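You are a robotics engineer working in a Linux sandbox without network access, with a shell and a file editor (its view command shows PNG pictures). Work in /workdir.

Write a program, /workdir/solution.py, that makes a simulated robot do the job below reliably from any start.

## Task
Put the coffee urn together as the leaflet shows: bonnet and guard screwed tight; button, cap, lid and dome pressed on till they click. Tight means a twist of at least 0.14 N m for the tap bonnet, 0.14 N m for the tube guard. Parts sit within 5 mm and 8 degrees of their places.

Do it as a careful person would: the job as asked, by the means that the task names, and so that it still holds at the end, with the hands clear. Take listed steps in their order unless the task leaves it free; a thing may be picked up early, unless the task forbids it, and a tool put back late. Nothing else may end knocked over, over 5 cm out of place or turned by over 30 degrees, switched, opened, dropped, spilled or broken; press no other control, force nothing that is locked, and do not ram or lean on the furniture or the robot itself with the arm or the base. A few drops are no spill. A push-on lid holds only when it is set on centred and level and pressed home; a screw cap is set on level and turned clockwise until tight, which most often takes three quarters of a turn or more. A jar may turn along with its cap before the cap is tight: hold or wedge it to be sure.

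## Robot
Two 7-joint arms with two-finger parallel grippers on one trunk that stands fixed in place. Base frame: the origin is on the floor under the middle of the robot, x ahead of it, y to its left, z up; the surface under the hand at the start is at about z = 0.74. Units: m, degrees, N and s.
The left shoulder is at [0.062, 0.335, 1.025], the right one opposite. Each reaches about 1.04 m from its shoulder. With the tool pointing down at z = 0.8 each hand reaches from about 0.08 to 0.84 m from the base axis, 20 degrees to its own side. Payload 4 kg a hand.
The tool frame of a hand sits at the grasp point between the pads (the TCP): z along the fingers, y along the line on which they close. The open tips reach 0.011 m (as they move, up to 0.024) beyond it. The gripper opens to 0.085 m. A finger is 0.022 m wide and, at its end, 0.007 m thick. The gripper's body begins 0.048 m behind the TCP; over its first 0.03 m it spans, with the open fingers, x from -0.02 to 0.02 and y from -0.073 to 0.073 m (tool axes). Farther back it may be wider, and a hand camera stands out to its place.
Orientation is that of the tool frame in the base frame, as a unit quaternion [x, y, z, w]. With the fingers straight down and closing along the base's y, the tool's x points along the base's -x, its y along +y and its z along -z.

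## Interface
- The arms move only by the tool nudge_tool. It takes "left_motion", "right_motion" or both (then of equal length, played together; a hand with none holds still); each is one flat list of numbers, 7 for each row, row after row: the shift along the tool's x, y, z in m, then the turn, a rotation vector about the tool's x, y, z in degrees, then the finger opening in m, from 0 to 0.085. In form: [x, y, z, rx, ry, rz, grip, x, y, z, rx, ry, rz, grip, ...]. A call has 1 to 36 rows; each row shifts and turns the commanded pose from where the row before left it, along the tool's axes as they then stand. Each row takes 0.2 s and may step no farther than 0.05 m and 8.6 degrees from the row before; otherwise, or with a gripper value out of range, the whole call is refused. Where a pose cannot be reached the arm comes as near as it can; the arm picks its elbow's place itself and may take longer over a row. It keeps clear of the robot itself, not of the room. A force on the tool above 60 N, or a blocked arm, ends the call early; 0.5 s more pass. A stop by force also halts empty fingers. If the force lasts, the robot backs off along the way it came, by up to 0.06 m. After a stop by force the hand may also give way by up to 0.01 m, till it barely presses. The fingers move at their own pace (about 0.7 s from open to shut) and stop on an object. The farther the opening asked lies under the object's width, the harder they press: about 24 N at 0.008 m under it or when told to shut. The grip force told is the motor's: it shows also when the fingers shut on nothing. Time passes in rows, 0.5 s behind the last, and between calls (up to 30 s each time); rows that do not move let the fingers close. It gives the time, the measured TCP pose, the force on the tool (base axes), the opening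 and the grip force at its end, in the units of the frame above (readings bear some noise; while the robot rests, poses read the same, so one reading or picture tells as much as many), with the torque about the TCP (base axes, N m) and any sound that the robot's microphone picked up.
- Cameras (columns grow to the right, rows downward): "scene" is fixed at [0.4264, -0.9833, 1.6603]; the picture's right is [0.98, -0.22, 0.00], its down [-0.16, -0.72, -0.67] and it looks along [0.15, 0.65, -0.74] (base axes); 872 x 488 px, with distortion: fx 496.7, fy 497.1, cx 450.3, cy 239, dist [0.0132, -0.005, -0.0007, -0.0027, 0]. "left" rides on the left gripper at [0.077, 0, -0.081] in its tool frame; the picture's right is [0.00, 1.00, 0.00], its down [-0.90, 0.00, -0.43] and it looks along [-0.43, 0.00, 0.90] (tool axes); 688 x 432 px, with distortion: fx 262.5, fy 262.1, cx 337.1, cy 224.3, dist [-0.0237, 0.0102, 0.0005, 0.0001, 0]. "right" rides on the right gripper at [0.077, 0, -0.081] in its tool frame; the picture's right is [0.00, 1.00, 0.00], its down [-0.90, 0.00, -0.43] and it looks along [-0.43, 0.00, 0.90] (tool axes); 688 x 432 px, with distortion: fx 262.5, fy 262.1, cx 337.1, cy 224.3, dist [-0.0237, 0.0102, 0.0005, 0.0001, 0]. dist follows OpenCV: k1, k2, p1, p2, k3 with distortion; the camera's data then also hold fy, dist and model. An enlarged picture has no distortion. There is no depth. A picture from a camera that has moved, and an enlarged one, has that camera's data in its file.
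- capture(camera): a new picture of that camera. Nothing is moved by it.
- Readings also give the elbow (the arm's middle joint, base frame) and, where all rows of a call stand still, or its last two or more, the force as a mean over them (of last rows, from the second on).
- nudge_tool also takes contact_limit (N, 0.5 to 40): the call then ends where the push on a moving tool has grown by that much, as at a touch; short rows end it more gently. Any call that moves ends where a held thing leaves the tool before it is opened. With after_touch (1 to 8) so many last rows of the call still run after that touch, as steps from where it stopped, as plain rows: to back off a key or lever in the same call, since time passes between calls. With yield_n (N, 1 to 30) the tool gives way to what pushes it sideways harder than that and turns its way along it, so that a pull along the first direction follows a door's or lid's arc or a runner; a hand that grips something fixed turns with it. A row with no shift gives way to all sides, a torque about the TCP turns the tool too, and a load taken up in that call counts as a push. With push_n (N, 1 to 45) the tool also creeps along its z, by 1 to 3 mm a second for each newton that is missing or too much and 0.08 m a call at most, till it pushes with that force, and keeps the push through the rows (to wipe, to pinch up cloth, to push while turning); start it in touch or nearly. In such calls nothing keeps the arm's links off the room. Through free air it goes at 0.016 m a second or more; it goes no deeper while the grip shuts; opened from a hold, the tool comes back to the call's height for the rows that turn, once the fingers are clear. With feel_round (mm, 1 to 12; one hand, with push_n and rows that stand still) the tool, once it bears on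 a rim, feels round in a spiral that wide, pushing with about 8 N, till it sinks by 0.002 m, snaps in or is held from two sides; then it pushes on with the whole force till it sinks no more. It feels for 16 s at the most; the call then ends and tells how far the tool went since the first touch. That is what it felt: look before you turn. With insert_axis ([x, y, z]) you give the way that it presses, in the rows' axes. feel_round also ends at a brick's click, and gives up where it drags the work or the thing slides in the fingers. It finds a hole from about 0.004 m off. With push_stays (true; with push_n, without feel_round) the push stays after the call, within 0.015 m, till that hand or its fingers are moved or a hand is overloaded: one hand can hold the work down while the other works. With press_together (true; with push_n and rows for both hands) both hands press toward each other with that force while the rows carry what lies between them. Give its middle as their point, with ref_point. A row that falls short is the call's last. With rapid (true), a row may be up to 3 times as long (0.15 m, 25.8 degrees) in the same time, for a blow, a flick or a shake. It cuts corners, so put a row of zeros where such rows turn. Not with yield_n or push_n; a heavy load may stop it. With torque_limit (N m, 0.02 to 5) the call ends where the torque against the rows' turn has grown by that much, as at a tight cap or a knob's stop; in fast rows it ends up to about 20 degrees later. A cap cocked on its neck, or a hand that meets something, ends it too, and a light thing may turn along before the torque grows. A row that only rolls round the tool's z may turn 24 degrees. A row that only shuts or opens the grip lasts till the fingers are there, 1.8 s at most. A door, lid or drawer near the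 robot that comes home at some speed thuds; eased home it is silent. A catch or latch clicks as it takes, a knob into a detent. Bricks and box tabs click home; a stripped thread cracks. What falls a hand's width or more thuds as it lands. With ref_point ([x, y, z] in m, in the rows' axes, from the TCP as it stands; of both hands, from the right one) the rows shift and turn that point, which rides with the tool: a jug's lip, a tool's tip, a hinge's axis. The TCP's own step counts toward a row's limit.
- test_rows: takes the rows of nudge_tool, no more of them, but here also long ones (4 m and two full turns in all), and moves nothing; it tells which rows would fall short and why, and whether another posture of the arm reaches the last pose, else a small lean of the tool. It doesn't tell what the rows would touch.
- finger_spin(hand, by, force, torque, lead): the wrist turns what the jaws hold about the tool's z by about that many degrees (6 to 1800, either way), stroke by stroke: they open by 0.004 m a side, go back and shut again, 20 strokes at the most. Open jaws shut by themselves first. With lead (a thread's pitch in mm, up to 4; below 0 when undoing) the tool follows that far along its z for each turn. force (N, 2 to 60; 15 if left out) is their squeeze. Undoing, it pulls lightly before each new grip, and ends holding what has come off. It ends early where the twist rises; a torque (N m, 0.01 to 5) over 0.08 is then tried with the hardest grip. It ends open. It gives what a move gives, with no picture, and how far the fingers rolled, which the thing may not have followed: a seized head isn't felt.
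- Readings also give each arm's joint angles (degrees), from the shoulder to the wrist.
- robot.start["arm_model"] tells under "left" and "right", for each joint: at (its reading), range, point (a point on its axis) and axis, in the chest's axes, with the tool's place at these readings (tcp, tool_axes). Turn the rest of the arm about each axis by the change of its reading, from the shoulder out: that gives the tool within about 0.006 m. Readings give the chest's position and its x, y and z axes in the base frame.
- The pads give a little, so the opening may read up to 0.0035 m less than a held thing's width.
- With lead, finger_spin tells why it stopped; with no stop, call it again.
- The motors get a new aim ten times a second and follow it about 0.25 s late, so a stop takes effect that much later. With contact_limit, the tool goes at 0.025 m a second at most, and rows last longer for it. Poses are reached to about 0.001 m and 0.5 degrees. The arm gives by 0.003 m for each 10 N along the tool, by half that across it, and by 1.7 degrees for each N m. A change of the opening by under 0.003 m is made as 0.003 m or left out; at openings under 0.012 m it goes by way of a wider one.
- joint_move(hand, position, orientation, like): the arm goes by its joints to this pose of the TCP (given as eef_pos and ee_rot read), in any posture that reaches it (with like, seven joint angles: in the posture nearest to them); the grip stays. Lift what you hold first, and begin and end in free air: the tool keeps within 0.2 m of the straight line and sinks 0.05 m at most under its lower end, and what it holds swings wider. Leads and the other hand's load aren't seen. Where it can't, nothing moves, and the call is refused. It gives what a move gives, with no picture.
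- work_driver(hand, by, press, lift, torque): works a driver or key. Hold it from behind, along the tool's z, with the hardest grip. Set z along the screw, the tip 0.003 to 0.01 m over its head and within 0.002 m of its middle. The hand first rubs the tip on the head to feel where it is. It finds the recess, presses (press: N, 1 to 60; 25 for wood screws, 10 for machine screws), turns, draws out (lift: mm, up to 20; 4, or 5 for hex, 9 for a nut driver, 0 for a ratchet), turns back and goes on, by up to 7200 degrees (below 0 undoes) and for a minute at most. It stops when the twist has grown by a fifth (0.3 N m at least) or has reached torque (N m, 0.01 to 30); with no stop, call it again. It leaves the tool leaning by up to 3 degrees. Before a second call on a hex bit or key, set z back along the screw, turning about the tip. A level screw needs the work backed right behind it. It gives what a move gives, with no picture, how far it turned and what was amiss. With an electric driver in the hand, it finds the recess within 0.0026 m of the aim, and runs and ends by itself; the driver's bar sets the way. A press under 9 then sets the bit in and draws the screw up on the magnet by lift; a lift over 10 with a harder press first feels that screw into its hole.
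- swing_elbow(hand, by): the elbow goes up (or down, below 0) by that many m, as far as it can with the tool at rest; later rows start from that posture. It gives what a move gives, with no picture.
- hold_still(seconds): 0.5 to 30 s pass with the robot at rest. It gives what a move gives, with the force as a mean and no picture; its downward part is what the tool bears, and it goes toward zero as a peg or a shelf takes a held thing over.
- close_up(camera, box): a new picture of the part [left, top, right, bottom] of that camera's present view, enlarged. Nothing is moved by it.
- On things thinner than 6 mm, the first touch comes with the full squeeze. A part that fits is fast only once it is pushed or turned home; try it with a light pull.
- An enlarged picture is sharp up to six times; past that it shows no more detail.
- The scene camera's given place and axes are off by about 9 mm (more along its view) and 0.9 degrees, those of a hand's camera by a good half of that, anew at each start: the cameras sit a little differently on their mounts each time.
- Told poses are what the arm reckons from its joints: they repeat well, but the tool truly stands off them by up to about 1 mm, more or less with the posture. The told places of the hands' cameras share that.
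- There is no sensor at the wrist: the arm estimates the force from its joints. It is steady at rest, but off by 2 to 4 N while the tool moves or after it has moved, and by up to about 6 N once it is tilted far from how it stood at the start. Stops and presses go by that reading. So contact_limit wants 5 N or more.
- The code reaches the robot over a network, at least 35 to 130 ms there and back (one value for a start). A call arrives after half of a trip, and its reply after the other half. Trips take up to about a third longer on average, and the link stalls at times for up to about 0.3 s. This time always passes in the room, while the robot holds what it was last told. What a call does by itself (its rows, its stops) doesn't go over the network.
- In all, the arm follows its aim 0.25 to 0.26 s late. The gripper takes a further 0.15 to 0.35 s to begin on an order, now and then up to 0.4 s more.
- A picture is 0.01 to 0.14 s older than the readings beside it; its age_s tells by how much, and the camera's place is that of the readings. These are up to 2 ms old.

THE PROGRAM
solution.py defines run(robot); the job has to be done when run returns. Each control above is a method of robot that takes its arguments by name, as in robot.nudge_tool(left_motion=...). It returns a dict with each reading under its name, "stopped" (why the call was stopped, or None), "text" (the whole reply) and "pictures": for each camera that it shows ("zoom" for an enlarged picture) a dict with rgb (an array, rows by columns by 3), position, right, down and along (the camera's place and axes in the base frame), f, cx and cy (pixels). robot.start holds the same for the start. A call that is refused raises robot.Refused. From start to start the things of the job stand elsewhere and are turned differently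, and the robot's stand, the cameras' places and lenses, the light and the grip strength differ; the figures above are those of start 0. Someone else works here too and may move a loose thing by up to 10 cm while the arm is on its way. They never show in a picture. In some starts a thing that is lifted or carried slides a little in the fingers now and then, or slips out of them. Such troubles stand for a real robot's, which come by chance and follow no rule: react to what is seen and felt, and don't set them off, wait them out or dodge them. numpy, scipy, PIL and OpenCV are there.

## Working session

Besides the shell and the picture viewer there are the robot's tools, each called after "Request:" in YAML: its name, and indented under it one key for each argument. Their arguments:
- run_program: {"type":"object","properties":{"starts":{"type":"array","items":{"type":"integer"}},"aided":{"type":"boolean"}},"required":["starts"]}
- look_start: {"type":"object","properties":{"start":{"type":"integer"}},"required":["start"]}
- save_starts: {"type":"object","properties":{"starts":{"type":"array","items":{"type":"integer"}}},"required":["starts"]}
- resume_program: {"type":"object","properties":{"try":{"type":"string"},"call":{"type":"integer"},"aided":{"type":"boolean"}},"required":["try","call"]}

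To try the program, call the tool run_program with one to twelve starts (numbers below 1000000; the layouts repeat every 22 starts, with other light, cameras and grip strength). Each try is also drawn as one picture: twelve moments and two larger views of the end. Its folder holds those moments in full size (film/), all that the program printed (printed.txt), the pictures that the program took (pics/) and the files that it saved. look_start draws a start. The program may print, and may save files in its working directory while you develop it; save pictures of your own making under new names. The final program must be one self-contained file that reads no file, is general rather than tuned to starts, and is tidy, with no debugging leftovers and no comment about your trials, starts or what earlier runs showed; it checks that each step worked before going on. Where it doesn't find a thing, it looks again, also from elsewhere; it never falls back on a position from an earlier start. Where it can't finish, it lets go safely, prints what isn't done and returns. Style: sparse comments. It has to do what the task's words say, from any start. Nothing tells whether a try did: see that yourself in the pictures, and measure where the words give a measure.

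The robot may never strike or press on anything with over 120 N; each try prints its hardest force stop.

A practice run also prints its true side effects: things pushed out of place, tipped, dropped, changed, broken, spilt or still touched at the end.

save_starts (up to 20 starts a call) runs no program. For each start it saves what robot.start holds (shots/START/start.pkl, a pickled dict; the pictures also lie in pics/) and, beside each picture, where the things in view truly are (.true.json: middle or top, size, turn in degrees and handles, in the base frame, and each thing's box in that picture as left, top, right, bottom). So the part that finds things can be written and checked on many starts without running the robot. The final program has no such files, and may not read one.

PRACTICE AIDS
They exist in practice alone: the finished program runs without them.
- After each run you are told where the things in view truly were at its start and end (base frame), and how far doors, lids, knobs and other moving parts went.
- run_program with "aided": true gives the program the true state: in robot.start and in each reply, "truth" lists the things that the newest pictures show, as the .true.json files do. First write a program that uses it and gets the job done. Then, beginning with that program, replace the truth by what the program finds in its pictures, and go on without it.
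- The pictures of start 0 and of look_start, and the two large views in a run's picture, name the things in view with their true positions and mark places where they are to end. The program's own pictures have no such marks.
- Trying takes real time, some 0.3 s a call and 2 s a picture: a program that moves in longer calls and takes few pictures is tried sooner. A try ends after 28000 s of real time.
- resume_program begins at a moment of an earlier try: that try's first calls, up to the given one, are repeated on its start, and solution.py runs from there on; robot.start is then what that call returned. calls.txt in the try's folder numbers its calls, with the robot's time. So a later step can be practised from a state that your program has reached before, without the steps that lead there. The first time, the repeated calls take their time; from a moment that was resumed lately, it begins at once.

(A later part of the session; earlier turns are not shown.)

View /workdir/runs/033_start66/film.png

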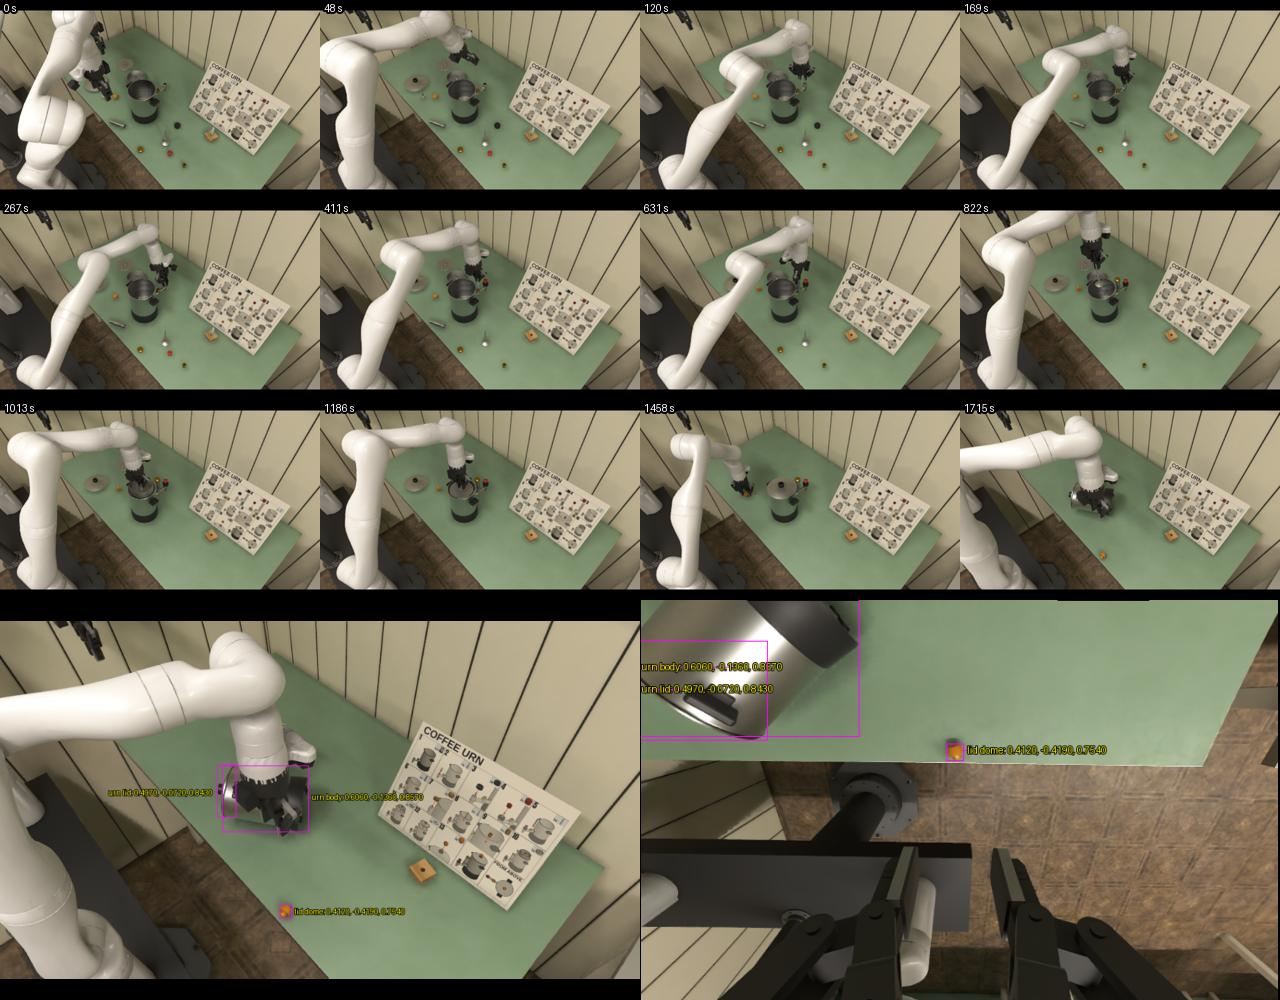

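```bash
cd /workdir && wc -l src/*.py && cat src/f_job.py
```

```text
  283 src/a_geometry.py
   87 src/b_parts.py
  403 src/c_vision.py
  167 src/d_arm.py
  279 src/e_plan.py
  476 src/f_job.py
 1695 total
# ---------------------------------------------------------------- the job

LOOKOUTS = {'left': [(0.50, 0.08, 1.06, -90, 0), (0.62, 0.02, 1.08, -30, 28), (0.66, 0.25, 1.08, -10, 28),
                     (0.50, 0.25, 1.06, 90, 0)],
            'right': [(0.50, -0.55, 1.06, -90, 0), (0.66, -0.50, 1.08, 0, 28), (0.66, -0.20, 1.08, 15, 28),
                      (0.50, -0.28, 1.06, 90, 0)]}
THREAD_PITCH, THREAD_LENGTH = 1.5 * MM, 3 * 360
TIGHT = 0.2  # N m, with a margin for the coarse torque reading


class Job(Bench):
    urn_lost, least_stroke = False, 60

    # ------------------------------------------------------------ moving

    def drive(self, arm, goal):
        arm.untangle()
        arm.reaim()
        for waypoint in self.route(arm, goal):
            for stage in between(arm.aim, waypoint, 0.4, 50):
                arrived = arm.go(stage, 0.025 if arm.load else 0.04) and norm(stage[:3] - arm.position) < 0.012
                self.check_grip(arm)
                arm.lift_elbow()
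                arm.reaim()
                if not arrived:
                    raise Setback(f'the {arm.side} hand was held up on its way')

    def travel(self, arm, goal):
        other = self.arms[arm is self.arms[0]]
        if norm(other.position - other.park[:3]) > 0.02:
            self.drive(other, other.park)
        self.drive(arm, goal)

    def go_look(self, arm, things, pose):
        """Brings the camera, from near this pose, to where it sees the things."""
        back, side, up = grid([0, 0.015, 0.03, 0.05, 0.08, 0.11], [0, -0.03, 0.03], [0, 0.02, 0.05]).T
        shifts = np.outer(side, heading(pose[3] + 90)) - np.outer(back, heading(pose[3])) + np.outer(up, UP)
        poses = pose + np.c_[shifts, np.zeros((len(shifts), 2))]
        self.travel(arm, self.viewpoint(arm, things, poses, 4 * norm(shifts) + 2 * np.abs(side)))

    @staticmethod
    def check_grip(arm):
        if arm.load and not arm.holding:
            arm.part.lose(arm.carried().centre, fallen=True)
            arm.load = None
            arm.grip(arm.part.width + 0.010)
            raise Setback(f'the {arm.part.name} slipped out of the fingers')

    # ------------------------------------------------------------ finding

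    def look_round(self, vary=True):
        views = [arm.photograph() for arm in self.arms]
        for arm in self.arms:
            for pose in LOOKOUTS[arm.side]:
                with suppress(Setback):
                    self.travel(arm, pose + vary * self.random.uniform(-1, 1, 5) * [0.04, 0.04, 0, 20, 0])
                    views.append(arm.photograph())
        return views

    def spot_urn(self, views):
        foot = find_urn(views, self.area, 'steel' if len(self.stack('well')) > 3 else 'black')
        self.set_urn(foot, tap_bearing(views, foot, {site: self.stack(site)[-1] for site in ('socket', 'tap')}))
        self.urn_lost = False

    def spot(self, part, views, area, slack=0.0015):
        """Takes the part to be where the views show it best, if they do."""
        part.base, known = None, [*self.solids(part, self.holder), self.leaflet]
        top = self.area + [0, -0.05, 0.012, -0.012]
        guesses = scan(views, part, np.clip(area, top[[0, 0, 2, 2]], top[[1, 1, 3, 3]]), slack, known)
        if guesses and guesses[0][0] > 0.035 * 0.8 ** len(part.missed_at[1:]):
            part.base, part.axis = guesses[0][1].base, guesses[0][1].axis
            if not part.stands and not part.lies:
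                self.holder = Thing(HOLDER, np.r_[part.base[:2], TABLE])
        return part.base is not None

    def mask(self, views):
        large = [thing for thing in self.solids() if thing.shape.radius > 0.05]
        for view, thing in product(views, filter(None, [*large, self.leaflet])):
            view.cover(thing.hull())

    def survey(self):
        views = self.look_round(vary=self.foot is not None)
        self.area, self.leaflet = find_table(views), None
        self.spot_urn(views)
        self.mask(views)
        self.leaflet = find_leaflet(views, self.area)
        parts = {part.name: part for part in self.parts}
        for names, slack in ((('spreader', 'lid', 'basket', 'button', 'dome', 'cap'), 0.007),
                             (('sleeve', 'bonnet', 'sight tube', 'stem', 'guard', 'plunger'), 0.0015)):
            self.mask(views)
            for part in map(parts.get, names):
                self.spot(part, views, self.area, slack)
            calibrate(self.arms, views, [part for part in self.parts if part.base is not None and part.lean < 45])

    def look_near(self, place):
        arm, target = min(self.arms, key=lambda arm: norm(place - arm.shoulder)), np.r_[place[:2], TABLE]
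        views, azimuth = [], bearing(place - arm.shoulder)
        for twist in (-70, 0, 70):
            poses = grid([0], [0], [0], azimuth + twist + np.array([0, -20, 20]), [10, 25, 40])
            poses[:, :3] = target - frames(poses) @ (arm.lens['position'] + 0.36 * unit(np.array([-0.2, 0, 1])))
            with suppress(Setback):
                self.travel(arm, self.viewpoint(arm, [Thing(HOLDER, target)], poses, np.abs(poses[:, 4] - 20) / 100))
                views.append(arm.photograph())
        return views

    def search(self, part):
        """Looks for a part on its site or round it, where it was last seen, and then all over the table."""
        site = self.site(part.site)
        if part.missed_at and norm((part.missed_at[-1] - site)[:2]) < 0.03:
            arm = min(self.arms, key=lambda arm: norm(arm.position - site))
            seen = self.inspect(arm, part, np.arange(part.seat, part.meet + GAP, 0.004), 0.55)
            if seen and seen.base[2] > part.seat - 0.0025:
                part.fitted, part.fallen = part.finish == 'set' and seen.base[2] < part.seat + 0.005, False
                part.base, part.axis = np.r_[site[:2], part.seat] if part.fitted else seen.base, UP
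                return
        near = [np.repeat(part.missed_at[-1][:2], 2) + [-0.16, 0.16] * 2] if len(part.missed_at) % 2 else []
        for area in [*near, self.area]:
            views = self.look_round() if area is self.area else self.look_near(part.missed_at[-1])
            self.mask(views)
            for part.fallen in sorted({part.fallen, True}) if views else ():
                if self.spot(part, views, area):
                    return
        raise Setback(f'the {part.name} is not to be seen')

    def locate(self, arm, part):
        """Measures the place of a loose part from close by."""
        reach = 0.011 + part.shape.radius / 3
        view, others = arm.photograph([part], reach + 0.01), self.solids(part)
        spot = np.r_[part.centre[:2], part.base[2] - part.shape.rest(part.lean)]
        freedom, fits = play(0.005, 0.0008, 0.004 / part.extent), []
        for lean in part.likely_leans:
            yaws = np.arange(0, 360, 0.13 / part.extent) if 45 < lean < 135 else [0]
            fits.append(best_fit(view, [resting(part.shape, spot, yaw, lean) for yaw in yaws], freedom, others, reach))
        seen, quality = max(fits, key=lambda result: support(view, *result, others))
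        if quality < 0.3:
            part.lose(part.centre)
            raise Setback(f'the {part.name} is not where it was')
        part.base, part.axis = np.r_[seen.base[:2], spot[2] + part.shape.rest(seen.lean)], seen.axis

    def sight(self, arm, site):
        """Measures where a site of the urn is."""
        stack, load = self.stack(site), [arm.carried()] if arm.load else []
        view = arm.photograph(stack, 0.015)
        moved, quality = fit(view, stack, play(0.004, 0.0015), self.solids(*stack) + load, 0.012)
        if quality < 0.25:
            self.urn_lost = True
            raise Setback('the urn is not where it was')
        place = moved[0].base
        yaw = self.yaw + wrap(bearing(place - self.foot) - self.yaw) if SITES[site] else self.yaw
        self.set_urn(place - heading(yaw) * SITES[site], yaw)

    def measure_load(self, arm):
        """Measures how the load sits between the pads, where it may have slid or pivoted."""
        (x, y, z), held, others = arm.axes.T, arm.carried(), self.solids()
        freedom = [np.r_[x * 1.5 * MM, 0, 0, 0], np.r_[y * 0.8 * MM, 0, 0, 0], np.r_[z * MM, 0, 0, 0],
                   np.r_[0, 0, 0, y * 0.04], np.r_[0, 0, 0, x * 0.006]]
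        view, pivot = arm.photograph([held], 0.012), arm.position + z * (FINGERTIP - 0.008)
        sways = (0, -0.02, 0.02, -0.04, 0.04) if held.shape.height > 0.06 else (0,)
        seen, quality = best_fit(view, [held.turned(pivot, y * sway) for sway in sways], freedom, others, 0.004, pivot)
        pitches = np.arange(-0.5, 0.51, 0.05) if quality < 0.45 else [0]
        guesses = [held.turned(pivot, y * pitch, -UP * slide * MM) for pitch, slide in grid(pitches, range(-2, 9, 2))]
        slid, better = best_fit(view, guesses, freedom, others, 0.006, pivot)
        if support(view, slid, better - 0.06, others) > support(view, seen, quality, others):
            seen, quality = slid, better
        if quality < 0.25:
            raise Setback(f'the {arm.part.name} has shifted in the fingers')
        arm.hold(seen)

    def inspect(self, arm, part, heights, need=0.3):
        """Looks at the part's site, from up to three sides, for the part near one of these heights."""
        berths, pose = [self.berth(part, height) for height in heights], shifted(arm.pose, UP * 0.005)
        for twist in (0, 50, -50):
            with suppress(Setback):
                self.go_look(arm, berths[:1], pose + [0, 0, 0.02 * abs(twist) / 50, twist, 0])
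                view = arm.photograph(berths, 0.015)
                seen, quality = best_fit(view, berths, play(0.002, 0.002), self.solids(part), 0.005)
                if quality > need and norm((seen.base - berths[0].base)[:2]) < 0.005:
                    return seen
        return None

    # ------------------------------------------------------------ handling

    def pick(self, part):
        """Takes the part up; returns the arm, and the place and pose where it is to go next."""
        for _ in range(4):
            arm, pose, place, aim = self.plan(part)
            arm.opening, before = part.width + 0.012, part.copy()
            self.go_look(arm, [part], shifted(pose, UP * self.hover_height(part, pose)))
            self.locate(arm, part)
            if norm(part.base - before.base) < 0.008 and part.axis @ before.axis > 0.97:
                pose[3] += wrap(bearing(part.axis) - bearing(before.axis)) * part.lies
                pose = part.gripping(part, pose)
                height = self.hover_height(part, pose)
                if np.isfinite(self.descents(arm, pose[None], height, arm.opening, without=part)[0]):
                    break
        else:
            raise Setback(f'no grip on the {part.name} is free')
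        self.seize(arm, part, pose, height)
        self.take_up(arm, part, height)
        arm.load.base[1] = arm.load.axis[1] = 0
        return arm, place, aim

    def seize(self, arm, part, pose, height, squarely=True):
        opening = arm.opening
        self.travel(arm, shifted(pose, UP * height))
        arm.settle(shifted(pose, UP * height), 0.6 * MM)
        if not arm.sink(height, 0.005):
            arm.rise(pose[2] + height - arm.position[2])
            raise Setback(f'the fingers met something above the {part.name}')
        arm.settle(pose, 0.8 * MM)
        arm.grip((part.width - 0.009) * squarely)
        if not arm.holding or squarely and abs(arm.width - part.width) > 0.005:
            arm.grip(opening)
            arm.rise(height)
            raise Setback(f'the fingers missed the {part.name}')

    def take_up(self, arm, part, height):
        arm.hold(part)
        arm.part, part.base, part.fallen, part.missed_at = part, None, False, []
        arm.rise(height)
        self.check_grip(arm)

    def make_room(self, wanted):
        """Moves a part that is hard to get at, or else the tallest one beside it, out into the open."""
        nook = wanted.centre
        near = [part for part in self.parts if part.base is not None and not part.fitted
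                and (part.stands or part.lies) and norm(part.centre - nook) < 0.17]
        for part in sorted(near, key=lambda part: (part is not wanted, -part.centre[2])):
            if grasp := self.odd_grasp(part):
                break
        else:
            wanted.lose(nook)
            raise Setback(f'no hand can get at the {wanted.name}')
        (arm, pose, arm.opening), before = grasp, part.centre
        height = self.hover_height(part, pose)
        self.go_look(arm, [part], shifted(pose, UP * height))
        self.locate(arm, part)
        pose = shifted(pose, (part.centre - before) * [1, 1, 0])
        goals = np.array([swung(pose, part.centre, (spot - part.centre) * [1, 1, 0], degrees)
                          for spot in self.free_spots(part) if norm(spot - nook) > 0.14 - 0.08 * (part is wanted)
                          for degrees in range(-90, 91, 30)]).reshape(-1, 5)
        costs = self.descents(arm, goals, height, arm.opening, without=part)
        if norm(part.centre - before) > 0.008 or not np.isfinite(costs).any():
            raise Setback(f'the {part.name} cannot be moved as planned')
        self.seize(arm, part, pose, height, squarely=False)
        self.take_up(arm, part, height)
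        self.travel(arm, shifted(goals[costs.argmin()], UP * 0.03))
        self.touch_down(arm, arm.carried(goals[costs.argmin()]))
        part.fallen = True

    def haul_urn(self):
        """Drags the urn by its tap to where the hands have room for screwing."""
        self.least_stroke = 1
        pull, swing = self.handier_place()
        options = [(*option, arm) for arm in self.arms
                   for option in self.grasps(arm, TAP_GRIP, self.mounts['tap']).values()]
        if not options:
            raise Setback('the tap is out of reach')
        _, pose, arm = min(options, key=lambda option: option[0])
        arm.opening = TAP_GRIP.width + 0.012
        self.go_look(arm, self.stack('tap'), shifted(pose, UP * 0.045))
        self.sight(arm, 'tap')
        self.seize(arm, TAP_GRIP, TAP_GRIP.gripping(self.mounts['tap'], pose), 0.04)
        arm.follow(np.array([swung(arm.aim, self.foot, pull * share, swing * share) for share in np.arange(25) / 24]))
        arm.grip(TAP_GRIP.width + 0.012)
        arm.rise(0.045)
        self.set_urn(self.foot + pull, self.yaw + swing)
        self.urn_lost = True

    def let_go(self, arm):
        part, held = arm.part, arm.carried()
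        arm.grip(arm.width + 0.0105)
        arm.load = None
        tips = arm.position[2] - FINGERTIP
        arm.rise(max(self.hover_height(held, arm.pose), part.fitted * (part.clear + 0.02 - tips)))

    def touch_down(self, arm, place):
        """Lowers the load the last three centimetres to its place on the table."""
        arm.sink(0.024, 0.005)
        arm.sink(0.015, 0.0015)
        arm.rise(1.2 * MM)
        self.check_grip(arm)
        arm.part.base, arm.part.axis = np.r_[arm.carried().base[:2], place.base[2]], place.axis
        self.let_go(arm)

    def set_down(self, arm, place, aim):
        """Puts the load on the table."""
        self.travel(arm, shifted(arm.placing(place, aim[3])[0], UP * 0.035))
        with suppress(Setback):
            self.measure_load(arm)
        arm.settle(shifted(arm.placing(place, aim[3])[0], UP * 0.03), MM)
        self.touch_down(arm, place)

    def insert(self, arm, part, yaw):
        """Lowers the load into its fitting, feeling round for the way in where it meets a rim."""
        for radius, slide in np.array([(0.7, 0), (1.3, 2), (2, 4), (3, 4)]) * MM:
            over = self.approach(arm, yaw)
            self.go_look(arm, self.stack(part.site), over)
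            self.measure_load(arm)
            self.sight(arm, part.site)
            over = self.approach(arm, over[3])
            self.travel(arm, over)
            yaw, height, bottom = over[3], part.clear + GAP, self.lowest(arm, part, over[3])
            offsets = [np.zeros(3)] * 2 + list(heading(yaw + np.array([0, 180, 60, 240, 120, 300])) * radius)
            while offsets:
                arm.settle(shifted(arm.placing(self.berth(part, height), yaw)[0], offsets[0]))
                early = height > part.meet + 2 * GAP
                goal = part.meet + GAP if early else bottom - GAP * (bottom == part.seat)
                free = arm.sink(height - goal, 0.004 if early else 0.0015)
                self.check_grip(arm)
                height = arm.carried().base[2]
                if height < min(part.entered + slide, part.meet - 1.5 * MM):
                    return
                if not free:
                    offsets.pop(0)
                    height += GAP
                    arm.rise(GAP)
            arm.rise(over[2] - arm.position[2], 0.005)
        raise Setback(f'the {part.name} does not go in')

    def press(self, arm, part):
        """Presses till it clicks; out on the pipe also inward, or the urn would tip."""
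        inward = -heading(self.yaw) * 0.7 * max(SITES[part.site] - 0.06, 0) / (part.seat - TABLE)
        while not arm.clicked:
            if arm.force[2] > 42 or arm.carried().base[2] < part.seat - 0.005:
                raise Setback(f'the {part.name} does not click')
            arm.go(shifted(arm.aim, (inward - UP) * 1.2 * MM))

    def twist(self, arm, part, start, end, tilt, torque=0.4):
        """Swings the open fingers to one yaw, grips, and turns to the other or this torque; tells how far it got."""
        poses = self.sweep(part, arm.aim[3], start, tilt)
        arm.follow(poses[1:])
        arm.settle(poses[-1], MM)
        arm.grip(part.width - 0.009)
        if not arm.holding:
            raise Setback(f'the fingers missed the {part.name}')
        poses = self.sweep(part, start, end, tilt)[1:]
        poses[:, 2] -= THREAD_PITCH * (start - poses[:, 3]) / 360 + 0.7 * MM
        arm.follow(poses, torque_limit=torque)
        arm.grip(part.width + 0.010)
        return start - arm.aim[3]

    def tighten(self, part):
        """Runs the part down its thread in long strokes, and makes it tight in short ones.

        Fingers that slip on a tight part drag the urn, least of all when they close across the pipe.
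        """
        arm, start, end, tilt = self.stroke(part)
        arm.opening = part.width + 0.012
        self.go_look(arm, self.stack(part.site), shifted(self.sweep(part, start, end, tilt)[0], UP * 0.04))
        self.sight(arm, part.site)
        above = shifted(self.sweep(part, start, end, tilt)[0], UP * 0.03)
        self.travel(arm, above)
        arm.settle(above)
        try:
            if not arm.sink(0.03, 0.005):
                raise Setback(f'the fingers met something above the {part.name}')
            stalls = 0
            while part.thread > 35 and stalls < 3:
                gain = self.twist(arm, part, start, max(end, start - part.thread + 30), tilt)
                part.thread, stalls = part.thread - gain, (stalls + 1) * (gain < 25)
                part.base[2] = part.seat + THREAD_PITCH * part.thread / 360
            yaws = np.linspace(start - 15, end + 15, 40)
            across = yaws[np.abs(heading(yaws) @ heading(self.yaw)).argmax()]
            for _ in range(3):
                self.twist(arm, part, across + 15, across - 15, tilt)
            if all(self.twist(arm, part, across + 15, across - 15, tilt, TIGHT) > 25 for _ in range(8)):
                raise Setback(f'the {part.name} does not come tight')
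        finally:
            arm.grip(part.width + 0.010)
            arm.rise(above[2] - arm.position[2])
        self.go_look(arm, self.stack(part.site), arm.pose)
        self.sight(arm, part.site)
        seen = self.inspect(arm, part, [part.seat])
        if seen is None or seen.base[2] > part.seat + 0.0045:
            part.thread = 360
            raise Setback(f'the {part.name} is not seen to be screwed down')
        part.base[2] = part.seat

    def attach(self, arm, part, yaw):
        """Fits the load, lets it go and looks whether it sits."""
        arm.clicked = False
        self.insert(arm, part, yaw)
        if part.finish == 'press':
            self.press(arm, part)
        height = arm.carried().base[2] if part.finish == 'screw' else part.seat
        part.base, part.axis, part.fitted, part.thread = self.site(part.site, height), UP, True, THREAD_LENGTH
        self.let_go(arm)
        seen = self.inspect(arm, part, [height])
        if seen is None:
            part.lose(part.centre, fallen=True)
            raise Setback(f'the {part.name} is not to be seen in its place')
        if seen.base[2] > height + 0.005:
            part.base, part.fitted = seen.base, False
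            raise Setback(f'the {part.name} sits too high')

    def lift_clear(self, part):
        """Draws a hand, and any load, up out of the part's site."""
        for arm in self.arms:
            low = arm.carried().base if arm.load else arm.position + arm.axes[:, 2] * FINGERTIP - UP * part.hold
            if norm((low - self.site(part.site))[:2]) < 0.015:
                arm.rise(max(0, part.clear + 0.015 - low[2]), 0.005)

    def advance(self, part):
        """Takes the next step that the part needs."""
        arm = next((arm for arm in self.arms if arm.load), None)
        if self.urn_lost:
            self.spot_urn(self.look_round())
        elif arm and (arm.part is not part or part.stands and part.setbacks % 2 == 0):
            self.set_down(arm, *self.lay_by(arm))
        elif arm:
            self.attach(arm, part, arm.pose[3])
        elif part.base is None:
            self.search(part)
        elif len(self.stack('tap')) == 1 and self.leeway() < self.least_stroke:
            self.haul_urn()
        elif not part.fitted:
            try:
                arm, place, aim = self.pick(part)
            except Cramped:
                return self.make_room(part)
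            if place:
                self.set_down(arm, place, aim)
            else:
                self.attach(arm, part, aim[3])
        else:
            if part.finish == 'screw':
                self.tighten(part)
            part.done = True

    def install(self, part):
        for _ in range(30):
            try:
                self.advance(part)
            except Setback as setback:
                print(f'Trying again: {setback}.')
                part.setbacks += 1
                self.lift_clear(part)
            if part.done:
                return
            if part.setbacks > 11:
                break
        raise Setback(f'the {part.name} could not be fitted')

    def prepare(self):
        for _ in range(3):
            try:
                return self.survey()
            except Setback as setback:
                print(f'Looking again: {setback}.')
        raise Setback('the things on the table could not be made out')

    def withdraw(self):
        for arm in self.arms:
            if arm.load:
                with suppress(Setback):
                    self.set_down(arm, *self.lay_by(arm))
            if arm.load:
                arm.sink(0.4, 0.005)
                self.let_go(arm)
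        for arm in self.arms:
            with suppress(Setback):
                self.drive(arm, arm.park)


def run(robot):
    job = Job(robot)
    try:
        job.prepare()
        for part in job.parts:
            job.install(part)
    except (Setback, robot.Refused) as setback:
        print(f'Stopping: {setback}.')
    job.withdraw()
    undone = [part.name for part in job.parts if not part.done]
    print(f'Not done: {", ".join(undone)}.' if undone else 'The urn is together.')
```

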